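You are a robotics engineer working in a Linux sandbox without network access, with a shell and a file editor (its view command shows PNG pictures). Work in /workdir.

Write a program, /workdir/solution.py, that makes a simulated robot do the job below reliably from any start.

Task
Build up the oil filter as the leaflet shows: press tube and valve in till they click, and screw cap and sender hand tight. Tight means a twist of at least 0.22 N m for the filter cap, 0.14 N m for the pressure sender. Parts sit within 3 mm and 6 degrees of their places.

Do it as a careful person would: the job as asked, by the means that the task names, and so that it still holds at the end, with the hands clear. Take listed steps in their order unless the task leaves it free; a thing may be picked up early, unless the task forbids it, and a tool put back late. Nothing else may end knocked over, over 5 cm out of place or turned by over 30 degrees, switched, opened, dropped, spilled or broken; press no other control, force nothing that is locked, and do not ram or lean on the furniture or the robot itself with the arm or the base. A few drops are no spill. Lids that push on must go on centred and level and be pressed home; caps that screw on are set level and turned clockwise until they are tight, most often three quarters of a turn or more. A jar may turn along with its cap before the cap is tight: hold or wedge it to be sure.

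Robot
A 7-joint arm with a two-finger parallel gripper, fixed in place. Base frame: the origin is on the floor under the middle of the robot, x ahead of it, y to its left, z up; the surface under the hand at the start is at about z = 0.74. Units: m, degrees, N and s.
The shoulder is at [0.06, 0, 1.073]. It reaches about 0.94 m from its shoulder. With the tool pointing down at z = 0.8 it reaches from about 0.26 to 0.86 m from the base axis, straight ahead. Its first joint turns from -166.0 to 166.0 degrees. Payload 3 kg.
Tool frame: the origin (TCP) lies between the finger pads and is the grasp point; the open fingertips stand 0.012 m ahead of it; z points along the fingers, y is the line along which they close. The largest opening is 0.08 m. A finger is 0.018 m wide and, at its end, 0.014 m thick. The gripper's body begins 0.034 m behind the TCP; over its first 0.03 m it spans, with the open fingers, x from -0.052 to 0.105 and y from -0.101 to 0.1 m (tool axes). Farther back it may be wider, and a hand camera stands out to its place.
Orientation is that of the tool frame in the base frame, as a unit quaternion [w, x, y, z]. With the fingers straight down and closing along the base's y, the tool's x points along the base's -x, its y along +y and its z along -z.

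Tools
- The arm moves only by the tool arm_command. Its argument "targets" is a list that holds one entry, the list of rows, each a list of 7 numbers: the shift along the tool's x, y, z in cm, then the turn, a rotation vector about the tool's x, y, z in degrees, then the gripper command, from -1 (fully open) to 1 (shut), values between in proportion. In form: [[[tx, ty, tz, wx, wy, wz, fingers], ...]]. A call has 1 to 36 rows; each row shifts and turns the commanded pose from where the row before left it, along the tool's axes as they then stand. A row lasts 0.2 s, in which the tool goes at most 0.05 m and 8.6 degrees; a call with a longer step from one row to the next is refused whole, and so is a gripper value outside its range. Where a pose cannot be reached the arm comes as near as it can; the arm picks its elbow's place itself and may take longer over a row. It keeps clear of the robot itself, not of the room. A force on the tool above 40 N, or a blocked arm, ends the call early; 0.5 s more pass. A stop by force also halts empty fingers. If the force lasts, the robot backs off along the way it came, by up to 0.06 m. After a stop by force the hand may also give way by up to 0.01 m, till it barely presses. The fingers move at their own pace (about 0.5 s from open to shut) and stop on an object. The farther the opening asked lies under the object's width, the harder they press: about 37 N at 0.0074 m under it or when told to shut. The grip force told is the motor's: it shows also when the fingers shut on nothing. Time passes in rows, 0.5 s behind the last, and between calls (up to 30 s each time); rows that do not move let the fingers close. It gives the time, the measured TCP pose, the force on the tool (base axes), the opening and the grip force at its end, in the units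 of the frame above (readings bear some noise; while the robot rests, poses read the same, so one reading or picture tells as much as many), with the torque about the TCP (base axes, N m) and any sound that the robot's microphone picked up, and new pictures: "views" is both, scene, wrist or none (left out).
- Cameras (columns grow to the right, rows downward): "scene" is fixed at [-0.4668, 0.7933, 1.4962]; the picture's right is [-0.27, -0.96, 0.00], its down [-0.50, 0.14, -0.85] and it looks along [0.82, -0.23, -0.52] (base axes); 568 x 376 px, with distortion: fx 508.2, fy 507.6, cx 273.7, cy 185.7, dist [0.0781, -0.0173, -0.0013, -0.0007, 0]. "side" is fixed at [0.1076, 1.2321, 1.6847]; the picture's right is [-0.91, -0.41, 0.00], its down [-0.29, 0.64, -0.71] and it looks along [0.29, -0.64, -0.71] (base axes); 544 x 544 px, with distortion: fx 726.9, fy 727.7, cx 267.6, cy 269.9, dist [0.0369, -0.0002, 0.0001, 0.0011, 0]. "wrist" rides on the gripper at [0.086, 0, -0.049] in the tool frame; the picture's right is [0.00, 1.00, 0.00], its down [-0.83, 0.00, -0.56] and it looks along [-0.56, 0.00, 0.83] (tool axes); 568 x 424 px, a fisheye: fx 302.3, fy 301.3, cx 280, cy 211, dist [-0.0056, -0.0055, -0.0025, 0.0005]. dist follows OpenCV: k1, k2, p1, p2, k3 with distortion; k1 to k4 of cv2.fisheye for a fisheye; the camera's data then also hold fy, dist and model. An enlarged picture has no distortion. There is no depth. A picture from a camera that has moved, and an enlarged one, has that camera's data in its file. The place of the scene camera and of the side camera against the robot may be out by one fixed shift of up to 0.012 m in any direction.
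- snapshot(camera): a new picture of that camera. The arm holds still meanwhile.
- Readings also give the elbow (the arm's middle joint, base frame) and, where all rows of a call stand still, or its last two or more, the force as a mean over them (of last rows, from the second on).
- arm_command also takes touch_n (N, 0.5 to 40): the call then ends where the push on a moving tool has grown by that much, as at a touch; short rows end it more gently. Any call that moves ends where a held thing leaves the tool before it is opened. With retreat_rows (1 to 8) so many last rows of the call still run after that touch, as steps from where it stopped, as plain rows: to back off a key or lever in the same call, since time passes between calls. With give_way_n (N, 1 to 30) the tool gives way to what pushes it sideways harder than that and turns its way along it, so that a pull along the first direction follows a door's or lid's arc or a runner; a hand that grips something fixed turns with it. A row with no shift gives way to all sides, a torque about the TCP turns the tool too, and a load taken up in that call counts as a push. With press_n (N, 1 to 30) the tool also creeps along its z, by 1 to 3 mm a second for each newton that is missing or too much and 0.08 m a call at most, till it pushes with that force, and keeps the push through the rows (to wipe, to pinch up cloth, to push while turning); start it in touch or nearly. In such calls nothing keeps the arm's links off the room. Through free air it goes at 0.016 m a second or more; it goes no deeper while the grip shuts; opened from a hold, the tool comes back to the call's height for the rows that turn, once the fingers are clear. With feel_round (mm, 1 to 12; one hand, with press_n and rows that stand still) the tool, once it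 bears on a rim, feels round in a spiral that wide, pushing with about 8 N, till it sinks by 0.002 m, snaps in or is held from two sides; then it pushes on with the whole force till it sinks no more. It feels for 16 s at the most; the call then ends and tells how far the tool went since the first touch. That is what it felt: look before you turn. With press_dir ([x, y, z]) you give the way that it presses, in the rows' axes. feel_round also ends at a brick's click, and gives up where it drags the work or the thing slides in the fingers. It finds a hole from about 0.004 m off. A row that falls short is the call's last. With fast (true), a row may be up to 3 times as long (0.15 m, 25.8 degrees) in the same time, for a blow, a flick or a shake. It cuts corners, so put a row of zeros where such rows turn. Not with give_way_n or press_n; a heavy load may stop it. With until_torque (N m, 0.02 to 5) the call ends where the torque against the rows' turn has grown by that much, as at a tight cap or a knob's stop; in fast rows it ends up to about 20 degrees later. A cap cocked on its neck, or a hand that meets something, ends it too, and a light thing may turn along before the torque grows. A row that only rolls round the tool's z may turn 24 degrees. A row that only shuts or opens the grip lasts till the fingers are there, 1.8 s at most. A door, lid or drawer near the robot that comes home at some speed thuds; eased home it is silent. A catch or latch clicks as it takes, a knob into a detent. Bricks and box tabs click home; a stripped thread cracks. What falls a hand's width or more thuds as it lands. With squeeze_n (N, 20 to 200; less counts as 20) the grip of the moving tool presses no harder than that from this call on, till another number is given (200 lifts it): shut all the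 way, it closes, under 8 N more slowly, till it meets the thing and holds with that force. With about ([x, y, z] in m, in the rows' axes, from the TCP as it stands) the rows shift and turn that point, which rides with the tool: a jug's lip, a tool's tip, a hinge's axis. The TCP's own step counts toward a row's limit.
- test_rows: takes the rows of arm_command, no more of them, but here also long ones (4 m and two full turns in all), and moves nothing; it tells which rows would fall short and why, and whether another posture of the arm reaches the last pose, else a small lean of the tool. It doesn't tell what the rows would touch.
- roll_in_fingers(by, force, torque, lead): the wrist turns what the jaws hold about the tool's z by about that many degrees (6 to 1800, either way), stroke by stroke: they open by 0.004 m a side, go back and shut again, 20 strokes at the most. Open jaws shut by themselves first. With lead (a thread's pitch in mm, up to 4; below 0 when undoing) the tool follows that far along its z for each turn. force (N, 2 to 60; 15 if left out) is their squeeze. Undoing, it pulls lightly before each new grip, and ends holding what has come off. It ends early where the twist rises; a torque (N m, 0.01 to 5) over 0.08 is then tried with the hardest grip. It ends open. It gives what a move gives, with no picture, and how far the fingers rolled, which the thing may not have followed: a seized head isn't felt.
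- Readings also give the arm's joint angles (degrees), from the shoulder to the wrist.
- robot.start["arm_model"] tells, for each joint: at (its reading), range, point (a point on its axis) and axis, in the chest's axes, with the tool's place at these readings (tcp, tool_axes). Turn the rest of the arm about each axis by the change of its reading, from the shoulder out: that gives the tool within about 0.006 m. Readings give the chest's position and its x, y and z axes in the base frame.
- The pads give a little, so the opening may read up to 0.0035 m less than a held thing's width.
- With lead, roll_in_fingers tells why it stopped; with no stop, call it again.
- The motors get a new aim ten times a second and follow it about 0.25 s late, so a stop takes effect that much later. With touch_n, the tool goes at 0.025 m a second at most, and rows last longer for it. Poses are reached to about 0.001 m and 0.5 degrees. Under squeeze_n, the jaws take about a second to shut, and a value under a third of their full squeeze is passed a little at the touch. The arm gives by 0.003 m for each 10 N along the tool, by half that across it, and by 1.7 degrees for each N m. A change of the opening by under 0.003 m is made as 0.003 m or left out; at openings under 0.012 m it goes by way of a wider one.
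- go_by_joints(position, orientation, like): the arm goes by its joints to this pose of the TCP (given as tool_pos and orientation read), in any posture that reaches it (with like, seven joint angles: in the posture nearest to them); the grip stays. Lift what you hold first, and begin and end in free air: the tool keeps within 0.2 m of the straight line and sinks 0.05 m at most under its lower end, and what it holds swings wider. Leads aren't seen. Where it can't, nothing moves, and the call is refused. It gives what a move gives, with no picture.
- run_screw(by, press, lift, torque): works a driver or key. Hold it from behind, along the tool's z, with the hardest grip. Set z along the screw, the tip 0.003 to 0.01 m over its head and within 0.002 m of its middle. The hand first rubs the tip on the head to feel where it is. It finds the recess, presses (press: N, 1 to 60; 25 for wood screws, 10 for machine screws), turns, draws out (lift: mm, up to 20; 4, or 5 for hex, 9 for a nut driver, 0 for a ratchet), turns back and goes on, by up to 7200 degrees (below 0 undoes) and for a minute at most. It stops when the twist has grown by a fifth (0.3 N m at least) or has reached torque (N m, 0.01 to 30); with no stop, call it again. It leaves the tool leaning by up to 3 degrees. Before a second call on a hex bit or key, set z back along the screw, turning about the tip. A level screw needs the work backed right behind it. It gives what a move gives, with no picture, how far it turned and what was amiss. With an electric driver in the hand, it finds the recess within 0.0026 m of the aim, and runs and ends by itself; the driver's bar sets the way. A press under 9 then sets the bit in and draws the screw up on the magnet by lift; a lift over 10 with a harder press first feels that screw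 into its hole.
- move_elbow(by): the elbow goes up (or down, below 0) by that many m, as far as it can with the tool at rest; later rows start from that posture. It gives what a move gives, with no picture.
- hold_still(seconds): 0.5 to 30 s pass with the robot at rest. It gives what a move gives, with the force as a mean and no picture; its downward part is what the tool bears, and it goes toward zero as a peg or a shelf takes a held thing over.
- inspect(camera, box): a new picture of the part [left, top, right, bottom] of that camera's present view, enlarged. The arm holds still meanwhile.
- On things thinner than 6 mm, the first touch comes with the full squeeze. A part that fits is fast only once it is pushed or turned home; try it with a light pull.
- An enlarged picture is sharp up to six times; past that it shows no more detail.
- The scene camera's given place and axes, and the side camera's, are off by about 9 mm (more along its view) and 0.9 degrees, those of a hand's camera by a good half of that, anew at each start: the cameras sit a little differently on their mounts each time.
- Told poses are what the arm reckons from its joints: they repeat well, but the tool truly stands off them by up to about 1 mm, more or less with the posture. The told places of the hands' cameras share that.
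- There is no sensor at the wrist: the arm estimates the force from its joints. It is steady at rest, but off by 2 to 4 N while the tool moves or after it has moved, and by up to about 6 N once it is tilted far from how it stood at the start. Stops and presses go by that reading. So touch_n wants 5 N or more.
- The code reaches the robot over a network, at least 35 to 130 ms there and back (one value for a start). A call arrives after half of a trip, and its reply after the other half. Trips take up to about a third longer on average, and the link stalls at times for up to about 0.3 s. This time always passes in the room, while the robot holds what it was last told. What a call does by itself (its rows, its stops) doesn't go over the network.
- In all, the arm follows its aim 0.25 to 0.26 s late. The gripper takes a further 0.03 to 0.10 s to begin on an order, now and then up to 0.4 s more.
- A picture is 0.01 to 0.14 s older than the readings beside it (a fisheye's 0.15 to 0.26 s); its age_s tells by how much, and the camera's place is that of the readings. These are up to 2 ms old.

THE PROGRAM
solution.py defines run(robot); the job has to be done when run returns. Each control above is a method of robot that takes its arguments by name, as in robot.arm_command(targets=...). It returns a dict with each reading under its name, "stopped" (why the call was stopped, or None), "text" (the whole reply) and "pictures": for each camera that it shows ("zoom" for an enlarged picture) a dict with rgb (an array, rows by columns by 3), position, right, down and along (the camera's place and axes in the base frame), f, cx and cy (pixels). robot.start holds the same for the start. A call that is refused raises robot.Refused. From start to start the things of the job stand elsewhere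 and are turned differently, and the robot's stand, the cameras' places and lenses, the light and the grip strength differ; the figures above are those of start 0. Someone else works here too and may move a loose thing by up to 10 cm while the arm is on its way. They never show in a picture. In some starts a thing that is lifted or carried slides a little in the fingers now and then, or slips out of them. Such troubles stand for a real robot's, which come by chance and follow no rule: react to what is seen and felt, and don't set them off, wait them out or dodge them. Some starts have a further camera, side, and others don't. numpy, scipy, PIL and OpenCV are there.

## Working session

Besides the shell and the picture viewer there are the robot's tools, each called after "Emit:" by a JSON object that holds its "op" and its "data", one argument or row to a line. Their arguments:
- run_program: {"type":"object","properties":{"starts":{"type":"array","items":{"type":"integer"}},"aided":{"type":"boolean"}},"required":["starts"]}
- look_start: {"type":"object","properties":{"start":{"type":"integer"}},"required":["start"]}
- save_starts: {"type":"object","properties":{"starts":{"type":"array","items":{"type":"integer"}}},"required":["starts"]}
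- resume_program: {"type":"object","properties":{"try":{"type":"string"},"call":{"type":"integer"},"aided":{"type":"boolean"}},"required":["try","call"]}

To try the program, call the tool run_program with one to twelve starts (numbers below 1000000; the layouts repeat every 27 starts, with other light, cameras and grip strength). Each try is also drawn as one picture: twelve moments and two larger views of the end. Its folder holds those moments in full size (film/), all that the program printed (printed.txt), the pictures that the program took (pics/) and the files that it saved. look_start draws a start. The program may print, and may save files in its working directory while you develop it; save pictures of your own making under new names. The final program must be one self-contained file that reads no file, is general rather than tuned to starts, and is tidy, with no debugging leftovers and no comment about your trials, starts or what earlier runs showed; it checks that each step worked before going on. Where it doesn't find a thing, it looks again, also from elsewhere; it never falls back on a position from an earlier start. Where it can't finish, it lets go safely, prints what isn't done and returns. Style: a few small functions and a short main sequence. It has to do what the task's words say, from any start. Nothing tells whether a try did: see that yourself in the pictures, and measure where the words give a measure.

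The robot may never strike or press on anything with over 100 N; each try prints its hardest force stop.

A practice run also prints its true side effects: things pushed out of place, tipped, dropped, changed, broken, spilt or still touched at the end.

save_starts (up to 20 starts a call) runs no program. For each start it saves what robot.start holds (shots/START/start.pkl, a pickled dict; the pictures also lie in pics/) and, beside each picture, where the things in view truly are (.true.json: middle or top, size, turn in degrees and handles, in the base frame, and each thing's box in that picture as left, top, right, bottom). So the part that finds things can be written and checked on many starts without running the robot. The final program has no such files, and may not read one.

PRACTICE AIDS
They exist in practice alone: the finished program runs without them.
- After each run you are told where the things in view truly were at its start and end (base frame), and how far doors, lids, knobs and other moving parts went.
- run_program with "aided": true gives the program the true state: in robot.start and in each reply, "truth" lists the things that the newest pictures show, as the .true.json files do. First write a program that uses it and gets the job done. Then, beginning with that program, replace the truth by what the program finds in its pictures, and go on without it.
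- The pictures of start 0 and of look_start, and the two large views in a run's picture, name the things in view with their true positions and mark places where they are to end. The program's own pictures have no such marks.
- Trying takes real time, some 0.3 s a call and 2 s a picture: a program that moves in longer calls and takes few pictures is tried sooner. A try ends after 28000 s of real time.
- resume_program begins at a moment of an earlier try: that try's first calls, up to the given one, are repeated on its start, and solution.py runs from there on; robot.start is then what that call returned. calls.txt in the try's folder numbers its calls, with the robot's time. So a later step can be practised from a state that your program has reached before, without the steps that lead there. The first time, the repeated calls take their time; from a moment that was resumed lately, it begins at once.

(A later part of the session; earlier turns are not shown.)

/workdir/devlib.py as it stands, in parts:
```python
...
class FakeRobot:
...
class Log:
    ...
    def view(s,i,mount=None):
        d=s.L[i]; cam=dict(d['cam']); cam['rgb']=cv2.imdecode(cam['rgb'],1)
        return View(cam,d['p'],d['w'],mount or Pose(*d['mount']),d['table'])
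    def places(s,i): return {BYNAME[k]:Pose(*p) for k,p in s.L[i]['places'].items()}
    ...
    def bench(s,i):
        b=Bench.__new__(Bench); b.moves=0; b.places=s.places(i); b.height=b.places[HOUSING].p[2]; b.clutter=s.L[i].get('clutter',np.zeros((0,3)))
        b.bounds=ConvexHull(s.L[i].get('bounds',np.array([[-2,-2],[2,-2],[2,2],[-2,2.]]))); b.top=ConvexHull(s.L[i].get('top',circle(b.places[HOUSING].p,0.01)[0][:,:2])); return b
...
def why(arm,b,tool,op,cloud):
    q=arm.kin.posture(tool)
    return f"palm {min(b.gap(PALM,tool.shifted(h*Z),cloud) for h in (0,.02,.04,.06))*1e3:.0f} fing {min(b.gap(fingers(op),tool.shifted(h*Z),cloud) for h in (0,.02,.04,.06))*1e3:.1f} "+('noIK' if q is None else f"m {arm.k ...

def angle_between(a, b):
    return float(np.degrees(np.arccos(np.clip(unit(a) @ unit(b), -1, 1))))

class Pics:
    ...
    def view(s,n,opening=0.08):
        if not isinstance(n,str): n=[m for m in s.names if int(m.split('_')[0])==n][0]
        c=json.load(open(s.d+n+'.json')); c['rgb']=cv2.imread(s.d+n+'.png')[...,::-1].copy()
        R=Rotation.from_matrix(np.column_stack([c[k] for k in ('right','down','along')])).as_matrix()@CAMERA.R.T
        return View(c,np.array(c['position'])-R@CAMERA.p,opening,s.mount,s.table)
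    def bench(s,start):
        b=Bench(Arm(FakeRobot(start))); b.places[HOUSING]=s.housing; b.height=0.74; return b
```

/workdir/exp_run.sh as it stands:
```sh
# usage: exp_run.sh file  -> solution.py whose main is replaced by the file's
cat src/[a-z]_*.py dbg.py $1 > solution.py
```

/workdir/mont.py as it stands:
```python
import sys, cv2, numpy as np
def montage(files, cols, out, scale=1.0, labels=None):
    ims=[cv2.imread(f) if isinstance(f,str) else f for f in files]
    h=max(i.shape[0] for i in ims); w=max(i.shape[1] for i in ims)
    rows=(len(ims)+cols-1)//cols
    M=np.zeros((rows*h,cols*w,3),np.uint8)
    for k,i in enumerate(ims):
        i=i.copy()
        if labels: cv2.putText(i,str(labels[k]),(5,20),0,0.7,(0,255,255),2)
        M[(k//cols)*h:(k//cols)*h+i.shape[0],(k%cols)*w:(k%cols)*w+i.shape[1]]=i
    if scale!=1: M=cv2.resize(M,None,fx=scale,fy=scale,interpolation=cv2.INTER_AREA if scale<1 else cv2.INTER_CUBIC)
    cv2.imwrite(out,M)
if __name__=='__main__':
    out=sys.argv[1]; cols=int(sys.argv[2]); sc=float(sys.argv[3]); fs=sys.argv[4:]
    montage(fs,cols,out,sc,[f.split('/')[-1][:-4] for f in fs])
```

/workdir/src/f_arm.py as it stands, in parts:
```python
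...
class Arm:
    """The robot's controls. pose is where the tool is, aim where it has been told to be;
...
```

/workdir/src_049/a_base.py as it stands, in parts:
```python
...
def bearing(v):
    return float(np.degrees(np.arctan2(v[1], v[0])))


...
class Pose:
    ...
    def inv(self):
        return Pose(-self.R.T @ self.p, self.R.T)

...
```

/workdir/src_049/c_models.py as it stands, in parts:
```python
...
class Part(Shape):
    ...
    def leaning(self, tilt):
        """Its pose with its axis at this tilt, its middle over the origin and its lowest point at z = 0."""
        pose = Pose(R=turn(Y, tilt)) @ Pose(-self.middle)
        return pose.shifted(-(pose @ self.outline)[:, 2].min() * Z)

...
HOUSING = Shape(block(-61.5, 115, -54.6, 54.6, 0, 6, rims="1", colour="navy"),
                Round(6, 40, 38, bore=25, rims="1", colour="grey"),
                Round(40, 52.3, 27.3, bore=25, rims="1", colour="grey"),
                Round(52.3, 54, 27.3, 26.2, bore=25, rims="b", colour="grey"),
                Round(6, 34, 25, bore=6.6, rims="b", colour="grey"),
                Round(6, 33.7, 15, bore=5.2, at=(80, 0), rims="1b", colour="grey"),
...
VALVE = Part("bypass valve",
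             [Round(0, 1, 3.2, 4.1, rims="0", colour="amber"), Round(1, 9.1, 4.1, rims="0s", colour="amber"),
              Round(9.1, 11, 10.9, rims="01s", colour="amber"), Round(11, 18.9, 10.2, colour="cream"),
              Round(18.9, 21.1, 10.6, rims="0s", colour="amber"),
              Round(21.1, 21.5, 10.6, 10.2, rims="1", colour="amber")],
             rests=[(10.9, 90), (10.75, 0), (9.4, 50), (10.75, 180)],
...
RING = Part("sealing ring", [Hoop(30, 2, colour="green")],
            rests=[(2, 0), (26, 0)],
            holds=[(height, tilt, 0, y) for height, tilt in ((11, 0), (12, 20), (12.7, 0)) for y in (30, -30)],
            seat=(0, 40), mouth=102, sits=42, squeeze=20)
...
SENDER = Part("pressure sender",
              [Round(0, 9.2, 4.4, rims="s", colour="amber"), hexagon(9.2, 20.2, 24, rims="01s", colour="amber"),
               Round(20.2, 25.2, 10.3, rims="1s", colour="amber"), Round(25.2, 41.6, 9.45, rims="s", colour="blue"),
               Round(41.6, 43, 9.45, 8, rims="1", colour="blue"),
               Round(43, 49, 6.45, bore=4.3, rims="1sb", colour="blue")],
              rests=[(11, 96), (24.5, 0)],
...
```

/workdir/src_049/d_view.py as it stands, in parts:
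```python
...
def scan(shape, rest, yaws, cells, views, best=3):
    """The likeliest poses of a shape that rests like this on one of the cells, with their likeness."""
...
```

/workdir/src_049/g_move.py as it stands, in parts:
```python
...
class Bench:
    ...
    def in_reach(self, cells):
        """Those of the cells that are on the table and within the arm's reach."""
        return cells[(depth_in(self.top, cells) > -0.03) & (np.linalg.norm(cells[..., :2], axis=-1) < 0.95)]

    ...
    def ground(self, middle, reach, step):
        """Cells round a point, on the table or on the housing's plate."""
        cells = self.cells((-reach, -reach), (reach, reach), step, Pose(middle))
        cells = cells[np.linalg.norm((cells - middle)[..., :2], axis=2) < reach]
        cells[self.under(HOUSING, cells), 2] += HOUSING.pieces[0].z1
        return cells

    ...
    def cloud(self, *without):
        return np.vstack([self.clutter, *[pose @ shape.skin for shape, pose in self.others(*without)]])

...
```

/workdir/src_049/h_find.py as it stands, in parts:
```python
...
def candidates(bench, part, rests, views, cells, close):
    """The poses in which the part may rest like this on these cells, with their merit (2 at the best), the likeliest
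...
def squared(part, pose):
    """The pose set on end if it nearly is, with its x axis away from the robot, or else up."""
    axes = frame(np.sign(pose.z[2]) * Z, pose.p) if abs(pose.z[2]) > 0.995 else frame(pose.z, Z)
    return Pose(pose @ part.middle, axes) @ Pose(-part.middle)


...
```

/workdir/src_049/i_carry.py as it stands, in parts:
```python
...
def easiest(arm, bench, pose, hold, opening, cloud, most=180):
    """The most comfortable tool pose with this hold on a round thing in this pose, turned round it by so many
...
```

```bash
cd /workdir; for f in $(grep -l "pop" runs/*/debug.txt); do echo "== $f"; grep -n -B7 -A9 "pop" $f | cut -c1-190; done | head -150
```

```text
== runs/041_start12/debug.txt
119-plan 0.076 (-6, 20, -52, 20)
120-  [pic 57 pick]hover 0.956 [ 1.38 -0.2   0.  ] ERR [ 0.8 -0.1 -0.3] tilt 0.0/0
121-grip 0.004 0.004 [0.24 0.16 0.9 ] [-0.4  2.4  2.8]
122-  [pic 58 see_load]load 0.755 [0.76 0.48 0.37 0.26 0.17] tool mm [-2.29 -0.48 -0.16] deg 1.365 housing 0.865 [ 0.71 -0.02] ERR [ 0.1  0.4 -0.5] tilt 1.2/1
123-  [pic 59 see_load]load 0.818 [0.82] tool mm [ 1.01 -0.87 -0.25] deg 0.889 housing 0.894 [0.5  0.14] ERR [-1.7  0.1 -0.1] tilt 0.9/1
124-  [pic 60 see_load]load 0.816 [0.82] tool mm [ 0.78 -0.76 -0.49] deg 0.294 housing 0.896 [0.19 0.06] ERR [-3.   0.4  0.2] tilt 0.2/0
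125-  [pic 61 drop_ring]clings 0.01
126:  HEARD pop t 458.0
127-  [pic 62 close_views]  [pic 63 close_views]seat sealing ring 0.92 0.62 [ 2.01 -0.92  8.89] 15.917 ERR [-0.4  0.4 -0.4] tilt 15.9/17 -31.58
128-===== sealing ring wipe_down [ 2.75 17.59] t 895.589
129-touch 0.273
130-wipe [411.  510.5 804.3] [-0.5  2.1  0.9]
131-wipe [406.7 513.2 800.9] [0.4 2.  1.6]
132-wipe [407.3 513.7 800.1] [-2.1  0.2  6.6]
133-  [pic 64 close_views]  [pic 65 close_views]seat sealing ring 0.948 0.598 [-0.42  0.38  0.32] 0.827 ERR [ 0.2 -0.3  0. ] tilt 0.8/0 -42.522
134-done [0.59 0.78]
135-===== filter cap set_in None t 933.361
== runs/041_start19/debug.txt
129-  STOP stopped in row 6: it sank and bears again, or is held from two sides; the commanded pose is now the measured o t 491.5 [-0.3 -1.7  0.2]
130-felt 93.75 [-0.3 -1.7  0.2] stopped in row 6: it sank and bears again, or is held from two sides; the commanded pose is now the measured one [0.41 0.6  0.86]
131- press 12 [-1.9 -4.9 12.4] [411.5 596.6 855.2] False
132- press 18 [-2.8 -7.  18.3] [411.8 596.7 855. ] False
133- press 24 [-3.4 -8.1 23.1] [412.3 596.7 854.2] False
134-  HEARD snap t 498.5
135- press 30 [ -2.5 -10.3  28.2] [412.2 596.7 850.9] True
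136:  HEARD pop t 500.1
137-  HEARD snap t 502.4
138-released [ 0.4 -2.8  1.7] [-0.3  0.1 -0.1]
139-  [pic 59 close_views]  [pic 60 close_views]seat bypass valve 0.908 0.82 [-0.18  0.12 -0.08] 4.951 ERR [-0.5  0.3 -0.4] tilt 5.0/0 -139.609
140-done [0.98 0.79]
141-===== sealing ring set_in None t 1073.126
142-  [pic 61 overview]  [pic 62 overview]  [pic 63 overview]survey filter cap (1.44, 90, array([350., 513., 773.])) (0.94, 90, array([361., 525., 773.]))
143-survey sealing ring (1.75, 0, array([555., 438., 758.])) (1.73, 0, array([552., 440., 766.]))
144-survey pressure sender (1.53, 96, array([407., 357., 751.])) (0.98, 96, array([422., 363., 751.]))
145-board [0.91, 0.91, 0.61, 0.6, 0.53, 0.53] 13.869
== runs/042_start13/debug.txt
88-measure sealing ring (1.92, 0) (1.3, 6) [ 571.09 -287.19  766.3 ] ERR [1.1 0.8 0.3] tilt 0.0/0
89-plan 0.757 (-57, 0, 49, 0)
90-  [pic 45 pick]hover 0.944 [ 0.16 -0.79  0.  ] ERR [1.3 0.  0.3] tilt 0.0/0
91-grip 0.004 0.005 [0.32 0.56 0.4 ] [ 1.  -0.4  3. ]
92-  [pic 46 see_load]load 0.853 [0.85 0.77] tool mm [-0.22 -0.58  0.4 ] deg 0.325 housing 0.838 [0.37 0.04] ERR [ 0.6  1.  -0.9] tilt 0.5/0
93-  [pic 47 see_load]load 0.883 [0.88 0.8 ] tool mm [ 0.4  -0.2  -0.37] deg 0.23 housing 0.837 [0.08 0.99] ERR [ 0.9  1.3 -0.1] tilt 0.1/1
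94-  [pic 48 see_load]load 0.797 [0.8  0.72] tool mm [ 0.02 -0.04 -0.06] deg 0.464 housing 0.862 [ 0.01 -0.15] ERR [0.6 1.  0.2] tilt 0.4/1
95:  HEARD pop t 298.5
96-  [pic 49 drop_ring]clings 0.002
97-  HEARD snap t 300.6
98-  [pic 50 close_views]  [pic 51 close_views]seat sealing ring 0.963 0.615 [-0.42  0.23  1.  ] 0.199 ERR [-0.   0.6  1.3] tilt 0.2/0 44.133
99-done [0.48 1.12]
100-===== filter cap set_in None t 683.731
101-  [pic 52 overview]  [pic 53 overview]  [pic 54 overview]survey filter cap (1.52, 90, array([673., 187., 773.])) (1.32, 90, array([691., 201., 773.]))
102-survey pressure sender (1.52, 96, array([505., 101., 751.])) (1.5, 96, array([505., 101., 751.]))
103-  [pic 55 close_views]  [pic 56 close_views]  cand filter cap 0.453 0.365 94.83 90.0
104-  cand filter cap 0.5 0.827 89.96 90.0
== runs/042_start62/debug.txt
89-lowered 98.108 [-1.  -1.1 -0.1] False
90-  STOP stopped in row 6: it sank and bears again, or is held from two sides; the commanded pose is now the measured o t 313.4 [ 1.  -0.6  0.1]
91-felt 92.214 [ 1.  -0.6  0.1] stopped in row 6: it sank and bears again, or is held from two sides; the commanded pose is now the measured one [0.41 0.53 0.86]
92- press 12 [-2.2 -5.2 12.7] [407.6 527.4 856.6] False
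93- press 18 [-4.1 -5.8 18.2] [407.7 527.9 856. ] False
94-  HEARD snap t 318.8
95- press 24 [-4.9 -7.9 22.2] [408.2 528.  852.8] True
96:  HEARD pop t 320.2
97-  HEARD snap t 322.5
98-released [-0.4 -0.2  3. ] [ 0.6  0.1 -0.1]
99-  [pic 44 close_views]  [pic 45 close_views]seat bypass valve 0.895 0.784 [0.07 0.08 0.89] 0.067 ERR [ 1.  -0.5  1. ] tilt 0.1/0 66.745
100-done [0.12 0.9 ]
101-===== sealing ring set_in None t 828.237
102-  [pic 46 overview]  [pic 47 overview]  [pic 48 overview]survey filter cap (1.29, 90, array([332., 658., 774.])) (1.15, 90, array([327., 677., 774.]))
103-survey sealing ring (1.8, 0, array([582., 376., 759.])) (1.66, 0, array([578., 375., 767.]))
104-survey pressure sender (1.29, 96, array([189., 545., 752.])) (0.95, 96, array([194., 562., 752.]))
105-board [0.89, 0.88, 0.59, 0.58, 0.51, 0.5] 29.927
== runs/050_start438/debug.txt
170-  [pic 107 see_load]load 0.962 [0.96 0.88] tool mm [ 0.41  0.13 -0.17] deg 0.437 housing 0.907 [-0.37  0.3 ] 
171-lowered 99.946 [ 0.4 -0.2 -0.2] False
172-  STOP stopped in row 6: it sank and bears again, or is held from two sides; the commanded pose is now the measured o t 1042.3 [2.  0.1 2.3]
173-felt 92.523 [2.  0.1 2.3] stopped in row 6: it sank and bears again, or is held from two sides; the commanded pose is now the measured one [0.41 0.6  0.85]
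174- press 12 [-0.8 -3.6 12.9] [412.4 596.4 854.5] False
175- press 18 [-1.3 -4.9 17.5] [412.4 596.7 854.1] False
176- press 24 [-0.5 -6.7 23.2] [412.7 596.7 853. ] False
177:  HEARD pop t 1049.7
178- press 30 [-0.7 -5.9 28.8] [413.1 596.7 850.7] False
179-  HEARD snap, snap t 1050.8
180-  STOP stopped in row 3: the force on the tool passed its limit at 44 N (the readings are from after the stop); the c t 1050.8 [-0.8 -3.9  2.9]
181- press None [-0.8 -3.9  2.9] [413.1 596.6 850.7] True
182-released [1.  1.7 0.6] [-0.1 -0.4  0.2]
183-  [pic 108 close_views]  [pic 109 close_views]seat bypass valve 0.844 0.72 [0.13 0.07 0.37] 4.301  -105.902
184-done [0.92 1.11]
185-===== sealing ring set_in None t 3188.01
186-  [pic 110 overview]  [pic 111 overview]  [pic 112 overview]  [pic 113 overview]survey filter cap (1.56, 90, array([384., 750., 773.])) (1.41, 90, array([391., 771., 773.]))
```

```bash
cd /workdir; cat runs/*/debug.txt | grep -o "HEARD .* t " | sed 's/ t $//' | sort | uniq -c | sort -rn; for d in runs/04[0-9]_* runs/050_*; do [ -f $d/debug.txt ] && echo "$d $(grep -o 'HEARD.*' $d/debug.txt | grep -o 'snap\|pop\|click' | tr '\n' ' ') | $(tail -1 $d/printed.txt | cut -c1-50)"; done | awk '{k=$0; sub(/^[^ ]* /,"",k); c[k]++; l[k]=l[k]" "$1} END{for(k in c) print c[k], k, (c[k]<5? l[k]:"")}'; sed -n 135,200p runs/041_start12/debug.txt | cut -c1-170; cat runs/041_start12/printed.txt
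```

```text
    109 HEARD snap
      5 HEARD pop
      2 HEARD thud
      1 HEARD snap, snap
28 snap snap  | the filter is built up 
1 snap snap pop  | the filter is built up  runs/041_start12
1 snap pop snap snap  | the filter is built up  runs/050_start438
1 snap  | True  runs/046_start60
1  | failed bypass valve  runs/044_start60
2 snap  | not done: bypass valve, sealing ring, filter cap,   runs/042_start60 runs/043_start60
1  |   runs/040_start2
1 snap snap pop snap  | the filter is built up  runs/042_start13
2 snap snap pop snap  | not done: sealing ring, filter cap, pressure sende  runs/041_start19 runs/042_start62
1  | False  runs/045_start60
7 snap snap  | not done: sealing ring, filter cap, pressure sende 
2  | not done: centre tube, filter element, bypass valv  runs/042_start34 runs/050_start411
===== filter cap set_in None t 933.361
  [pic 66 overview]  [pic 67 overview]  [pic 68 overview]survey filter cap (1.51, 90, array([307., 647., 773.])) (1.49, 90, array([307., 647., 773.]))
survey pressure sender (1.38, 96, array([222., 493., 751.])) (0.87, 96, array([238., 505., 751.]))
  [pic 69 close_views]  [pic 70 close_views]  cand filter cap 0.693 0.904 89.812 90.0
  cand filter cap 0.682 0.899 89.801 90.0
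  cand filter cap 0.444 0.248 1.826 0.0
measure filter cap (1.6, 90) (1.58, 90) (0.69, 0) [305.82 645.98 772.7 ] ERR [-0.2  1.  -0.3] tilt 90.0/90
plan 0.902 (178, 20, -2, 70)
  [pic 71 pick]hover 0.838 [ 0.58 -0.09  0.  ] ERR [ 0.4  0.9 -0.3] tilt 90.0/90
grip 0.067 0.065 [ 0.4  -0.54  0.2 ] [ 0.7 -1.   1.1]
  [pic 72 see_load]load 0.962 [0.96] tool mm [-0.35  0.41 -0.18] deg 0.265 housing 0.661 [ 1.24 -0.6 ] ERR [-0.8  0.3 -0.4] tilt 0.4/0
  [pic 73 see_load]load 0.955 [0.95] tool mm [ 0.02  0.12 -0.01] deg 0.125 housing 0.628 [ 0.16 -0.29] ERR [-0.9  0.2 -0.1] tilt 0.3/0
  [pic 74 see_load]load 0.955 [0.96] tool mm [-0.05 -0.09 -0.05] deg 0.129 housing 0.402 [ 0.13 -0.04] ERR [-0.2  0.1 -0.2] tilt 0.4/0
lowered 54.062 [ 1.5 -0.2  2.4] False
released [ 0.8 -0.4  2. ] [0.  0.  0.1]
  [pic 75 close_views]  [pic 76 close_views]seat filter cap 0.899 0.621 [-0.28  0.13  8.03] 0.403 ERR [-0.7 -0.5 -0.8] tilt 0.4/0 -29.537
===== filter cap screw [0.63 8.12] t 1057.284
stroke [264] 35 -45.292
 stroke 272 5.762 0.066 [-0.1  1.4  0.5] 0.16 
 stroke 272 3.495 0.066 [-1.2  1.4  1.9] 0.0 
 stroke 272 1.229 0.066 [0.2 2.  0.7] -0.01 
  STOP stopped in row 35: the torque grew by the amount asked; the commanded pose is now the measured one t 657.2 [0.2 3.9 0.2]
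 stroke 264 -0.971 0.066 [0.2 3.9 0.2] -0.64 stopped in row 35: the torque grew by the amount a
   creep 1.11 0.066 [3.9 2.4 0.1]
 stroke 0 -0.971 0.066 [3.9 2.4 0.1] 1.05 
 twist 1.04
  [pic 77 close_views]  [pic 78 close_views]seat filter cap 0.835 0.651 [ 0.16  0.37 -0.53] 0.365 ERR [-0.2 -0.3 -0.3] tilt 0.4/0 -126.067
done [ 0.7  -0.43]
===== pressure sender set_in None t 1227.972
  [pic 79 overview]  [pic 80 overview]  [pic 81 overview]survey pressure sender (1.38, 96, array([222., 493., 751.])) (0.81, 96, array([242., 502., 751.]))
  [pic 82 close_views]  [pic 83 close_views]  cand pressure sender 0.505 0.391 95.457 96.0
  cand pressure sender 0.782 0.863 97.009 96.0
measure pressure sender (1.65, 96) (0.9, 96) [221.75 491.11 750.7 ] ERR [-0.2  0.1 -0.3] tilt 96.0/96
plan 0.93 (66, 18, -29, 78)
  [pic 84 pick]hover 0.982 [-0.39  0.08  0.  ] ERR [-0.6  0.2 -0.3] tilt 96.0/96
grip 0.018 0.019 [ 0.35  0.43 -0.1 ] [-1.5  1.5  0.8]
  [pic 85 see_load]load 0.903 [0.9] tool mm [ 1.72 -1.07  2.33] deg 3.874 housing 0.815 [0.76 0.36] ERR [-1.3 -0.2  1.5] tilt 3.9/2
  [pic 86 see_load]load 0.894 [0.89] tool mm [0.14 0.13 0.65] deg 0.809 housing 0.925 [-0.38  0.41] ERR [-1.4 -0.   1.4] tilt 0.8/2
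  [pic 87 see_load]load 0.861 [0.86] tool mm [-0.02 -0.07 -0.1 ] deg 0.155 housing 0.936 [0.13 0.26] ERR [-2.1  0.7  1.2] tilt 0.3/3
lowered 34.883 [-0.1  0.9  1.2] False
  STOP stopped in row 6: it sank and bears again, or is held from two sides; the commanded pose is now the measured o t 740.4 [ 0.9  1.7 -0.4]
felt 32.613 [ 0.9  1.7 -0.4] stopped in row 6: it sank and bears again, or is held from two sides; the commanded pose is now the measured one [0.5  0.43 0.81]
released [ 0.5  1.1 -0.3] [0. 0. 0.]
  [pic 88 close_views]  [pic 89 close_views]seat pressure sender 0.922 0.774 [-0.03  0.52  6.4 ] 0.279 ERR [-0.1  0.  -0.4] tilt 0.3/0 -62.799
===== pressure sender screw [0.63 6.43] t 1332.804
stroke [16] 16 -45.292
 stroke 120 5.868 0.023 [-0.1  9.   0.7] 0.06 
 stroke 120 5.335 0.023 [0.  7.3 1.1] -0.08 
 stroke 120 4.801 0.023 [-0.6  7.   1.7] 0.04 
 stroke 120 4.268 0.023 [-0.1  6.8 -0.5] -0.06 
 stroke 120 3.735 0.023 [ 0.3  7.1 -0.6] 0.15 
 stroke 120 3.201 0.023 [0.8 1.8 0.3] -0.04 
 stroke 120 2.668 0.023 [-1.8  4.8 -0.4] -0.01 
 stroke 120 2.135 0.023 [0.3 5.8 0.3] 0.01 
 stroke 120 1.601 0.023 [-1.4  5.8  0. ] -0.1 
 stroke 120 1.068 0.023 [-2.3  6.7  0.2] -0.15 
 stroke 120 0.535 0.023 [-2.2  5.6  0. ] -0.25 
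 stroke 120 0.001 0.023 [-1.6  9.   3. ] 0.06 
  STOP stopped in row 4: the torque grew by the amount asked; the commanded pose is now the measured one t 897.8 [-2.4 -4.4  3. ]
 stroke 8 -0.034 0.023 [-2.4 -4.4  3. ] 0.0 stopped in row 4: the torque grew by the amount as
   creep -0.22 0.023 [-3.   2.   1.4]
   creep -0.18 0.023 [-2.9  1.2  1.7]
   creep -0.07 0.023 [-0.3  0.4  1.3]
   creep 0.02 0.023 [-1.7  0.5  1.1]
   creep 0.28 0.023 [0.7 2.1 0.5]
   creep 0.43 0.023 [-0.8  2.8  1. ]
the filter is built up
```

```bash
cd /workdir; cut -c1-200 runs/050_start411/debug.txt | sed -n 1,75p; cat u4.py; cat dev.py; cat resume.py
```

```text
  [pic 0 sweep]spot 0.461 [0.4  0.59 0.74] -45.0
  [pic 1 measure_housing]spot 0.461 [0.41 0.6  0.74] -45.0
  [pic 2 measure_housing]  cal 0.832 [0.41 0.6  0.74]
  [pic 3 measure_housing]  cal 0.889 [0.4  0.6  0.74]
  [pic 4 measure_housing]  cal 0.878 [0.4  0.6  0.74]
  [pic 5 measure_housing]  cal 0.848 [0.41 0.6  0.74]
  [pic 6 measure_housing]  cal 0.872 [0.41 0.6  0.74]
housing [406.43 597.8  741.04] -45.295 [ 8.    2.56 -3.36 -4.56 -9.2  -1.22]
touch 806.6 [1.1 1.6 1.8]
touch 806.6 [-0.1 -0.5  7.1]
housing [406.41 597.78 740.4 ] -45.291 [ 8.    2.55 -2.75 -4.56 -9.13 -1.3 ]
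===== centre tube set_in None t 64.139
  [pic 7 overview]  [pic 8 overview]  [pic 9 overview]  [pic 10 overview]survey filter cap (1.58, 90, array([384., 751., 773.])) (1.4, 90, array([390., 770., 773.]))
survey filter element (1.39, 0, array([280., 531., 771.])) (0.6, 90, array([286., 530., 763.]))
survey centre tube (1.52, 0, array([613., 462., 783.])) (1.05, 90, array([748., 574., 749.]))
survey sealing ring (1.64, 0, array([567., 373., 766.]))
survey pressure sender (1.46, 96, array([430., 535., 758.])) (1.1, 96, array([441., 523., 757.]))
survey bypass valve (1.61, 0, array([461., 581., 757.])) (1.1, 90, array([462., 581., 757.]))
board [0.82, 0.59, 0.57, 0.5, 0.5, 0.5] 48.447
  [pic 11 close_views]  [pic 12 close_views]measure centre tube (1.42, 0) (1.33, 1) (0.78, 90) [615.61 463.76 782.9 ] 
  [pic 13 close_views]  [pic 14 close_views]measure pressure sender (1.76, 96) (1.69, 95) (0.9, 96) [428.25 535.06 757.39] 
  [pic 15 close_views]  [pic 16 close_views]measure bypass valve (1.49, 6) (1.39, 0) (1.22, 50) [462.84 583.36 755.19] 
aside pressure sender 0
aside bypass valve 0
drag pressure sender 0.97 [-0.06 -0.06 -0.  ]
  [pic 17 overview]  [pic 18 overview]  [pic 19 overview]  [pic 20 overview]survey filter cap (1.58, 90, array([384., 750., 773.])) (1.4, 90, array([390., 770., 773.]))
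survey filter element (1.36, 0, array([280., 531., 771.]))
survey centre tube (1.6, 0, array([614., 461., 783.])) (1.15, 90, array([643., 455., 765.]))
survey sealing ring (1.74, 0, array([571., 372., 758.])) (1.64, 0, array([568., 373., 766.]))
survey pressure sender (1.46, 96, array([422., 527., 757.])) (1.08, 96, array([429., 509., 757.]))
survey bypass valve (1.63, 0, array([461., 580., 757.])) (1.15, 90, array([464., 580., 757.]))
board [0.86, 0.72, 0.54, 0.52, 0.52, 0.49] 48.504
  [pic 21 close_views]  [pic 22 close_views]measure centre tube (1.55, 0) (1.46, 0) (0.75, 90) [615.36 463.85 782.9 ] 
  [pic 23 close_views]  [pic 24 close_views]measure pressure sender (1.82, 96) (1.72, 96) (0.89, 96) [420.49 528.18 757.35] 
  [pic 25 close_views]  [pic 26 close_views]measure bypass valve (1.53, 0) (1.53, 4) (1.24, 37) [460.47 581.73 757.15] 
aside pressure sender 4
aside pressure sender [0.37 0.38 0.74] 180 0.238 (array([ 8.5,  0. , 34.3]), array([-1.,  0., -0.]), np.float64(0.01888297046126848))
  [pic 27 pick]hover 0.975 [ 1.14 -0.61  0.  ] 
TROUBLE the hand met something stopped in row 5: the force on the tool changed by as much as was asked; the commanded pose now lies on the row's line, as far along as the tool got
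  [pic 28 close_views]  [pic 29 close_views]seat centre tube 0.191 -0.053 [-1.09  0.29  4.45] 2.357  98.634
===== centre tube set_in None t 967.009
  [pic 30 overview]  [pic 31 overview]  [pic 32 overview]  [pic 33 overview]survey filter cap (1.57, 90, array([384., 750., 773.])) (1.38, 90, array([390., 771., 773.]))
survey filter element (1.39, 0, array([280., 531., 771.])) (0.63, 90, array([291., 529., 763.]))
survey centre tube (1.66, 0, array([614., 462., 783.])) (1.11, 90, array([641., 456., 765.]))
survey sealing ring (1.77, 0, array([571., 372., 758.])) (1.69, 0, array([567., 373., 766.]))
survey pressure sender (1.49, 96, array([421., 528., 757.])) (1.06, 96, array([434., 518., 758.]))
survey bypass valve (1.62, 0, array([460., 581., 757.])) (1.1, 90, array([461., 582., 757.]))
board [0.82, 0.66, 0.64, 0.55, 0.52, 0.51] 48.701
  [pic 34 close_views]  [pic 35 close_views]measure centre tube (1.54, 0) (1.47, 0) (0.76, 90) [615.08 464.05 782.9 ] 
  [pic 36 close_views]  [pic 37 close_views]measure pressure sender (1.57, 95) (1.53, 96) (0.85, 96) [419.72 527.54 755.77] 
  [pic 38 close_views]  [pic 39 close_views]measure bypass valve (1.62, 0) (1.55, 1) (1.27, 34) [460.68 581.61 757.15] 
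aside pressure sender 2
aside pressure sender [0.37 0.38 0.74] 180 0.182 (array([ 8.5,  0. , 34.3]), array([-1.,  0., -0.]), np.float64(0.01888297046126848))
  [pic 40 pick]hover 0.951 [ 1.29 -0.28  0.  ] 
TROUBLE the hand met something stopped in row 5: the force on the tool changed by as much as was asked; the commanded pose now lies on the row's line, as far along as the tool got
  [pic 41 close_views]  [pic 42 close_views]seat centre tube 0.195 -0.048 [-0.29  0.3   3.12] 0.855  15.163
===== centre tube set_in None t 1439.012
  [pic 43 overview]  [pic 44 overview]  [pic 45 overview]  [pic 46 overview]survey filter cap (1.55, 90, array([384., 751., 773.])) (1.37, 90, array([390., 771., 773.]))
survey filter element (1.33, 0, array([280., 531., 771.])) (0.64, 90, array([289., 531., 763.]))
survey centre tube (1.63, 0, array([614., 462., 783.])) (1.19, 90, array([639., 456., 765.]))
survey sealing ring (1.64, 0, array([567., 374., 766.])) (1.63, 0, array([571., 371., 758.]))
survey pressure sender (1.44, 96, array([421., 528., 757.])) (1.09, 96, array([432., 520., 757.]))
survey bypass valve (1.61, 0, array([460., 581., 757.])) (1.08, 90, array([462., 581., 757.]))
board [0.85, 0.62, 0.6, 0.59, 0.51, 0.51] 48.43
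  [pic 47 close_views]  [pic 48 close_views]measure centre tube (1.41, 0) (1.33, 1) (0.76, 90) [615.87 464.22 782.9 ] 
  [pic 49 close_views]  [pic 50 close_views]measure pressure sender (1.65, 96) (1.61, 96) (0.92, 96) [420.42 527.86 757.4 ] 
  [pic 51 close_views]  [pic 52 close_views]measure bypass valve (1.62, 0) (1.56, 5) (1.25, 37) [460.65 582.21 757.15] 
aside pressure sender 4
aside pressure sender [0.37 0.38 0.74] 180 0.265 (array([ 8.5,  0. , 34.3]), array([-1.,  0., -0.]), np.float64(0.01888297046126848))
  [pic 53 pick]hover 0.96 [ 0.59 -0.13  0.  ] 
TROUBLE the hand met something stopped in row 5: the force on the tool changed by as much as was asked; the commanded pose now lies on the row's line, as far along as the tool got
  [pic 54 close_views]  [pic 55 close_views]seat centre tube 0.173 -0.059 [-0.09  0.04  2.85] 0.634  1.685
===== centre tube set_in None t 1900.75
  [pic 56 overview]  [pic 57 overview]  [pic 58 overview]  [pic 59 overview]survey filter cap (1.58, 90, array([384., 751., 773.])) (1.4, 90, array([391., 772., 773.]))
survey filter element (1.39, 0, array([280., 532., 771.])) (0.64, 90, array([286., 529., 763.]))
exec(open('dev.py').read())
ims=[]
for a in sys.argv[1:]:
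    run,idx=a.split(':'); L=Log(run)
    for i in idx.split(','):
        v=L.view(abs(int(i))); ims.append(flip(v.rgb[...,::-1]) if i.startswith('-') else L.show(int(i)))
montage(ims,3,'v/a.png',0.8)
import pickle,glob,json,time,os,sys
for f in sorted(glob.glob('src/[a-k]_*.py')): exec(compile(open(f).read(),f,'exec'))
from mont import montage
np.set_printoptions(precision=2,suppress=True,linewidth=170)
exec(open('devlib.py').read())
# usage: resume.py run picindex firstpart opening [body]  -> solution.py that goes on from the logged bench
exec(open('dev.py').read())
import base64,subprocess
run,i,k,opening=sys.argv[1],int(sys.argv[2]),int(sys.argv[3]),float(sys.argv[4])
L=Log(run); d=L.L[i]; places=dict(d['places']); mount=d['mount']
clutter,bounds=d.get('clutter',np.zeros((0,3))),d.get('bounds',np.array([[-2,-2],[2,-2],[2,2],[-2,2.]]))
if run.startswith('037'):
    src=open('z5.py').read(); exec(src[src.index('def recal'):src.index('if __name__')])
    H,M=recal(L)[:2]; dz=H.p-places['housing'][0]
    places={n:(p+dz,R) for n,(p,R) in places.items()}; places['housing']=(H.p,H.R); mount=(M.p,M.R)
    b=L.bench(i); arm=Arm(FakeRobot(int(run.split('start')[1]))); b0=Bench(arm); b.bounds=b0.bounds
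    V=[L.view(j) for j in range(i) if L.L[j]['tag']=='overview'][-3:]
    for v in V: b.widen(v)
    clutter,bounds=map_clutter(b,V),b.bounds.points[b.bounds.vertices]
st=pickle.load(open(f'shots/{int(run.split("start")[1])%27}/start.pkl','rb'))
lens=[x['cam'] for x in L.L if x['cam'].get('model')=='fisheye'][0]; lens=dict(lens); lens['rgb']=np.zeros((424,568,3),np.uint8)+100
full=cv2.imdecode([x['cam'] for x in L.L if x['cam'].get('model')=='fisheye'][0]['rgb'],1); shape=full.shape; lens.pop('rgb')
blob=base64.b64encode(pickle.dumps(dict(places=places,mount=mount,clutter=clutter.astype('f4'),bounds=bounds,top=d.get('top',bounds),table=d['table'],lens=lens,shape=shape,model=st['arm_model'],chest=st['chest position']))).decode()
body=open(sys.argv[5]).read() if len(sys.argv)>5 else '''
    for part in PARTS[%d:]:
        if not install(arm, bench, part): print('failed', part.name); break
'''%k
open('/tmp/exp.py','w').write(f'''
import base64
S=pickle.loads(base64.b64decode("{blob}"))
def main(robot):
    robot.start['arm_model']=robot.start.get('arm_model') or S['model']; robot.start.setdefault('chest position',S['chest'])
    robot.start['pictures']=dict(wrist=dict(S['lens'],rgb=np.uint8(np.random.rand(*S['shape'])*255)))
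    arm=Arm(robot); arm.table=S['table']; arm.mount=Pose(*S['mount']); arm.opening={opening}
    bench=Bench(arm); names={{NAME(k):k for k in [HOUSING,BOARD]+PARTS}}
    bench.places={{names[n]:Pose(*p) for n,p in S['places'].items()}}; bench.height=bench.places[HOUSING].p[2]
    bench.clutter=S['clutter'].astype(float); bench.bounds=ConvexHull(S['bounds']); bench.top=ConvexHull(S['top'])
{body}
''')
subprocess.run('sh exp_run.sh /tmp/exp.py',shell=True)
```

```bash
cd /workdir; python u4.py 050_start411:13,23,24,27,-23,-24; python - <<'E'
exec(open('dev.py').read())
L=Log('050_start411'); b=L.bench(27); arm=Arm(FakeRobot(411)); H=b.places[HOUSING]
for i in (15,27,40,53):
    P=L.places(i); s=H.inv@P[SENDER]; print(i,(s@SENDER.middle)*1e3, s.z, (H.inv@P[VALVE]).p*1e3)
part=SENDER; pose,cloud=squared(part,b.places[part]),b.cloud(part)
holds=[h for h in part.holds+part.spare_holds if easiest(arm,b,pose,h,h.opening,cloud)[0]>0.15]
for h in holds:
    e,t=easiest(arm,b,pose,h,h.opening,cloud); l=H.inv@t
    print(round(e,2),h.p*1e3,h.z,h.opening,'tool in housing',l.p*1e3,l.z,l.R[:,1],why(arm,b,t,h.opening,cloud))
E
```

```text
15 [ 59.94 -28.61  16.99] [-0.98  0.18 -0.11] [50.33 26.55  6.  ]
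27 [ 59.37 -38.97  16.94] [-0.99  0.04 -0.11] [49.43 27.11  6.  ]
40 [ 59.28 -39.96  15.37] [-0.99  0.03 -0.09] [49.66 27.17  6.  ]
53 [ 59.55 -39.24  17.  ] [-0.99  0.05 -0.1 ] [49.21 27.58  6.  ]
0.24 [ 8.5  0.  34.3] [-1.  0. -0.] 0.02777126750739533 tool in housing [ 48.68 -40.02  24.22] [ 0.11  0.17 -0.98] [0.02 0.98 0.17] palm 8 fing 1.7 m 27 arm 84
0.24 [ 8.5  0.  34.3] [-1.  0. -0.] 0.02777126750739533 tool in housing [ 48.68 -40.02  24.22] [ 0.11  0.17 -0.98] [-0.02 -0.98 -0.17] palm 8 fing 1.7 m 54 arm 102
0.2 [ 7.85  0.   31.05] [-0.92  0.    0.38] 0.029643371662611356 tool in housing [ 51.98 -40.04  23.94] [-0.28  0.17 -0.95] [0.02 0.98 0.17] palm 22 fing 0.6 m 45 arm 108
0.2 [ 7.85  0.   31.05] [-0.92  0.    0.38] 0.029643371662611356 tool in housing [ 51.98 -40.04  23.94] [-0.28  0.17 -0.95] [-0.02 -0.98 -0.17] palm 22 fing 0.6 m 49 arm 108
```

View /workdir/v/a.png

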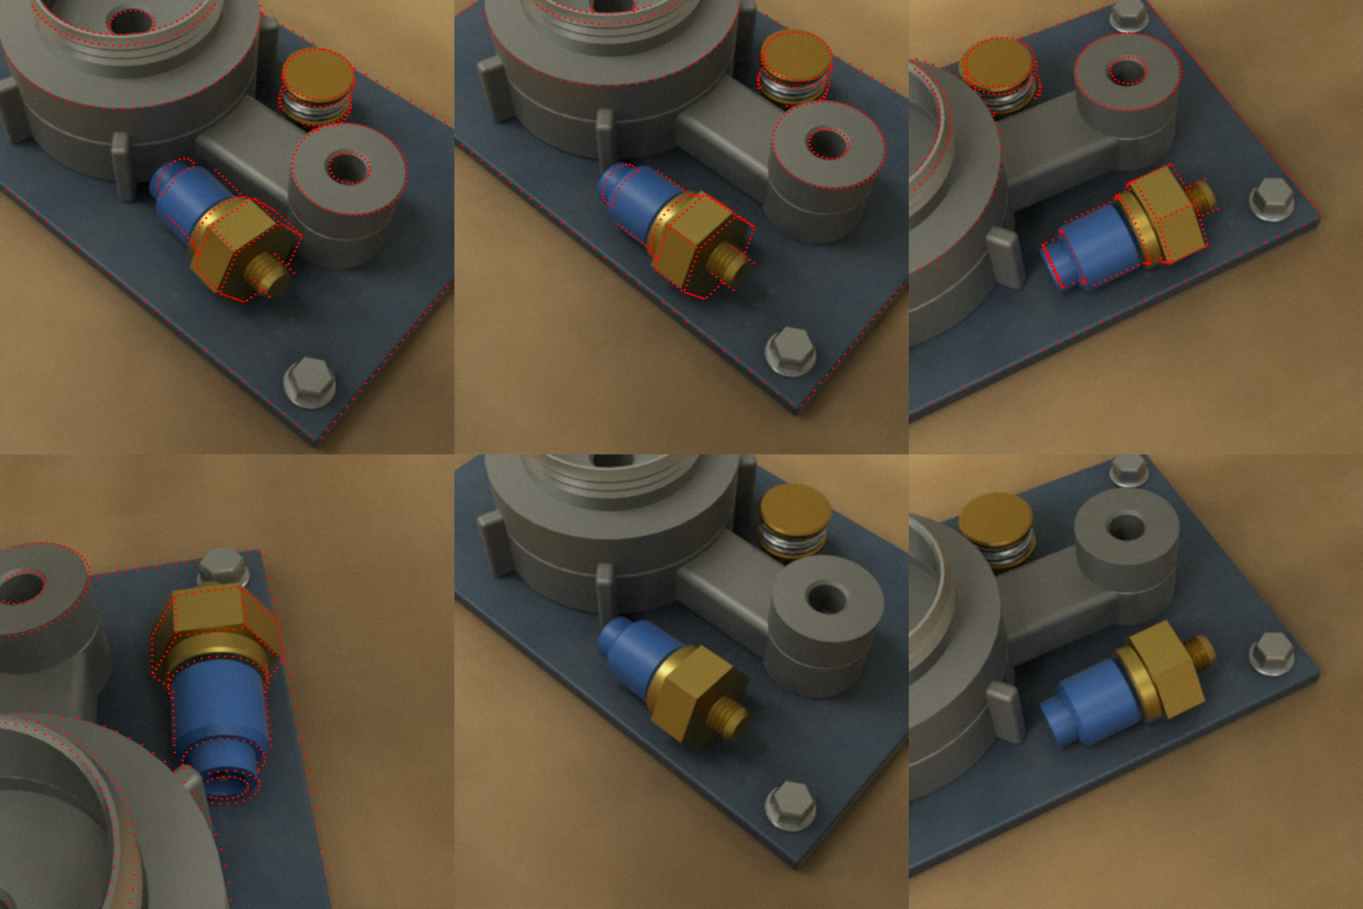

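```bash
cd /workdir; grep -n "" runs/050_start425/debug.txt | sed -n '/sealing ring set_in/,$p' | cut -c1-220 | head -40; python u4.py 050_start425:-50,-51,-52,-53,-56,-57
```

```text
73:===== sealing ring set_in None t 974.24
74:  [pic 43 overview]  [pic 44 overview]  [pic 45 overview]  [pic 46 overview]survey filter cap (1.58, 90, array([582., 158., 773.])) (1.22, 90, array([567., 168., 773.]))
75:survey sealing ring (1.8, 0, array([ 537., -176.,  766.])) (1.73, 0, array([ 539., -178.,  758.]))
76:survey pressure sender (1.61, 96, array([455., -28., 751.])) (1.07, 96, array([443., -16., 751.]))
77:board [0.94, 0.94, 0.64, 0.6, 0.59, 0.57] -29.241
78:  [pic 47 close_views]  [pic 48 close_views]measure sealing ring (1.87, 0) (1.81, 0) (1.27, 7) [ 537.48 -176.7   765.99] 
79:plan 0.574 (52, 0, -7, 0)
80:  [pic 49 pick]hover 0.956 [0.06 0.75 0.  ] 
81:grip 0.004 0.005 [0.08 0.29 0.51] [-1.1 -1.9 -0.3]
82:  STOP the held thing left the tool; the commanded pose is now the measured one t 370.4 [ 0.   1.8 -0.3]
83:TROUBLE the arm was stopped on its way: the held thing left the tool; the commanded pose is now the measured one the held thing left the tool; the commanded pose is now the measured one
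84:  [pic 50 close_views]  [pic 51 close_views]seat sealing ring 0.567 0.065 [-1.3  -5.44 33.75] 40.227  -54.381
85:===== sealing ring set_in None t 1225.973
86:  [pic 52 overview]  [pic 53 overview]  [pic 54 overview]  [pic 55 overview]survey filter cap (1.6, 90, array([582., 157., 773.])) (1.24, 90, array([567., 168., 773.]))
87:survey sealing ring
88:survey pressure sender (1.62, 96, array([454., -28., 751.])) (1.09, 96, array([452., -32., 751.]))
89:  [pic 56 overview]  [pic 57 overview]  [pic 58 overview]  [pic 59 overview]  [pic 60 overview]  [pic 61 overview]  [pic 62 overview]survey filter cap (1.57, 90, array([582., 157., 773.])) (1.24, 90, array([567., 167.
90:survey sealing ring
91:survey pressure sender (1.62, 96, array([454., -29., 751.])) (1.08, 96, array([443., -16., 751.]))
92:TROUBLE the sealing ring was not found None
93:  [pic 63 close_views]  [pic 64 close_views]seat sealing ring 0.656 0.017 [-0.04  1.31 26.19] 49.918  95.327
94:===== sealing ring set_in None t 1640.349
95:  [pic 65 overview]  [pic 66 overview]  [pic 67 overview]  [pic 68 overview]survey filter cap (1.61, 90, array([582., 157., 773.])) (1.2, 89, array([574., 162., 774.]))
96:survey sealing ring
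97:survey pressure sender (1.57, 96, array([454., -29., 751.])) (1.08, 96, array([443., -16., 751.]))
98:  [pic 69 overview]  [pic 70 overview]  [pic 71 overview]  [pic 72 overview]  [pic 73 overview]  [pic 74 overview]  [pic 75 overview]survey filter cap (1.57, 90, array([582., 157., 773.])) (1.22, 90, array([568., 167.
99:survey sealing ring
100:survey pressure sender (1.53, 96, array([455., -29., 751.])) (0.96, 96, array([453., -17., 751.]))
101:TROUBLE the sealing ring was not found None
102:  [pic 76 close_views]  [pic 77 close_views]seat sealing ring 0.684 0.015 [ 0.28  1.25 25.28] 50.031  95.215
103:===== sealing ring set_in None t 2009.46
104:  [pic 78 overview]  [pic 79 overview]  [pic 80 overview]  [pic 81 overview]survey filter cap (1.59, 90, array([582., 157., 773.])) (1.25, 90, array([568., 167., 773.]))
105:survey sealing ring
106:survey pressure sender (1.6, 96, array([455., -29., 751.])) (1.07, 96, array([444., -17., 751.]))
107:  [pic 82 overview]  [pic 83 overview]  [pic 84 overview]  [pic 85 overview]  [pic 86 overview]  [pic 87 overview]  [pic 88 overview]survey filter cap (1.55, 90, array([582., 158., 773.])) (1.22, 90, array([568., 167
108:survey sealing ring
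109:survey pressure sender (1.61, 96, array([454., -27., 751.])) (1.13, 97, array([453., -31., 751.]))
110:TROUBLE the sealing ring was not found None
111:  [pic 89 close_views]  [pic 90 close_views]seat sealing ring 0.587 0.057 [-2.09 -5.85 34.67] 40.989  -55.277
112:===== sealing ring set_in None t 2318.356
```

View /workdir/v/a.png

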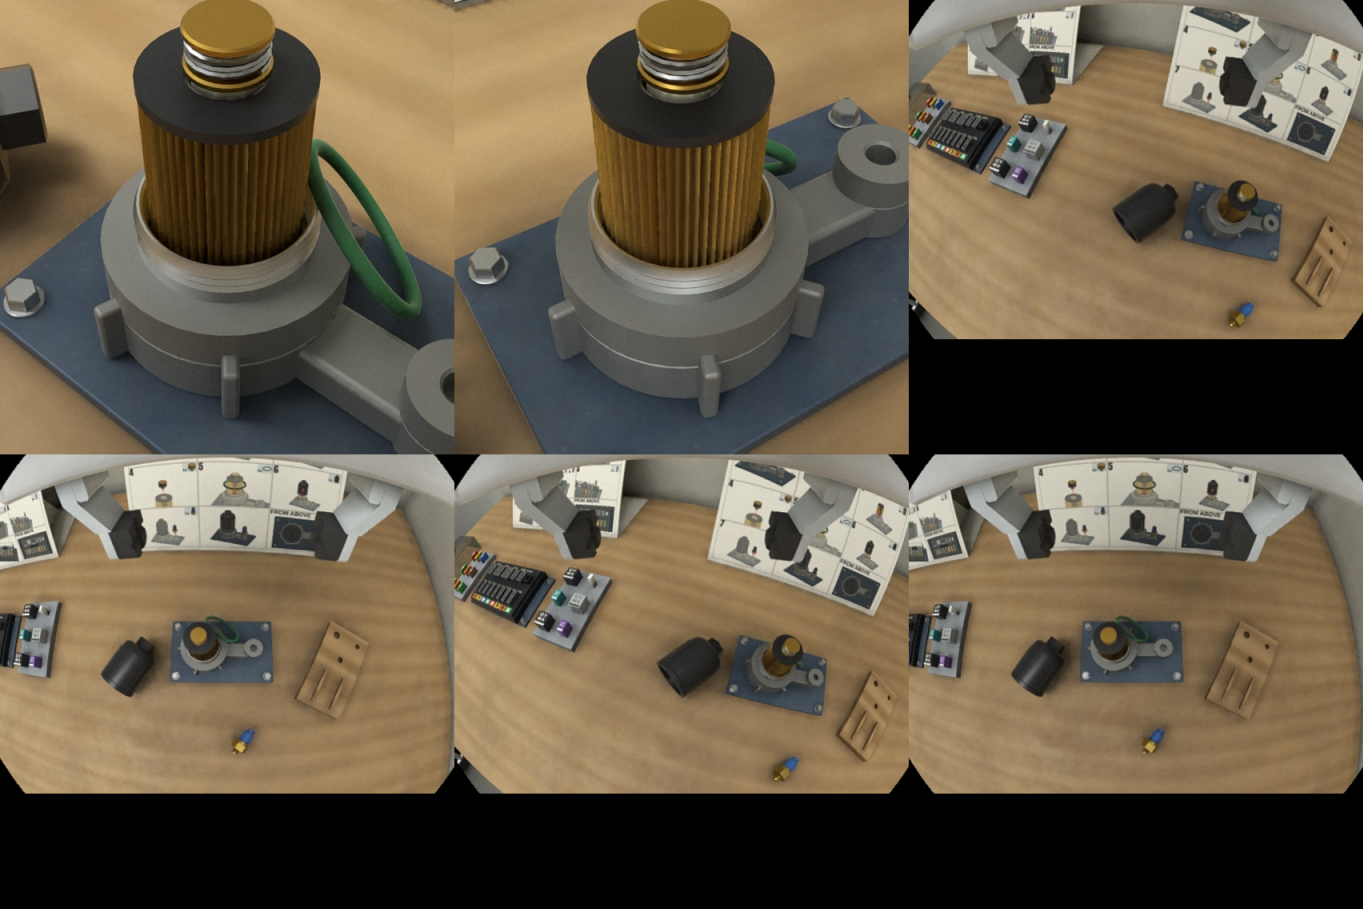

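```bash
cd /workdir; cat > x1.py <<'E'
exec(open('dev.py').read())
L=Log('050_start425'); b=L.bench(62); arm=Arm(FakeRobot(425)); H=b.places[HOUSING]
V=[L.view(i) for i in range(56,63)]
middle=H@(0.08*X); cells=b.in_reach(b.ground(middle,0.6,0.005))
for tilts in ((25,),(45,),(60,),(75,),(30,60)):
    t=time.time(); c=candidates(b,RING,[RING.leaning(t_) for t_ in tilts],V,cells,False)
    print(tilts,round(time.time()-t,1),[(round(float(m),2),round(angle_between(p.z,Z)),round(bearing(p.z)),(p@RING.middle*1e3).round()) for m,p in c[:3]])
    for r in tilts:
        print('   ',[(round(float(m),2),(p@RING.middle*1e3).round()) for yaws in [range(0,180,15),range(180,360,15)] for m,p in scan(RING,RING.leaning(r),yaws,cells,V,2)])
E
python x1.py
```

```text
(25,) 4.9 []
    [(0.13, array([651., -11., 761.])), (0.08, array([636.,  13., 761.])), (0.16, array([638.,  11., 761.])), (0.04, array([571., 545., 755.]))]
(45,) 5.6 [(1.11, 46, -40, array([643.,   8., 770.])), (0.96, 45, 18, array([574., 549., 764.]))]
    [(0.18, array([575., 547., 764.])), (0.1, array([639.,   9., 770.])), (0.29, array([643.,   8., 770.])), (0.09, array([602.,  10., 770.]))]
(60,) 4.2 [(1.14, 60, -43, array([643.,   5., 775.]))]
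    [(0.17, array([625., -14., 775.])), (0.15, array([567., 539., 769.])), (0.39, array([642.,   4., 775.])), (0.1, array([566., 526., 769.]))]
(75,) 3.9 [(0.88, 75, -28, array([626.,   0., 777.])), (0.81, 75, -31, array([649.,   1., 777.]))]
    [(0.13, array([552., 527., 771.])), (0.11, array([641.,   6., 777.])), (0.22, array([633.,  12., 777.])), (0.15, array([560., 532., 771.]))]
(30, 60) 8.1 [(1.14, 60, -43, array([643.,   5., 775.]))]
    [(0.14, array([647., -12., 764.])), (0.06, array([597., -23., 764.])), (0.17, array([639.,  11., 764.])), (0.15, array([649.,  -1., 764.]))]
    [(0.17, array([625., -14., 775.])), (0.15, array([567., 539., 769.])), (0.39, array([642.,   4., 775.])), (0.1, array([566., 526., 769.]))]
```

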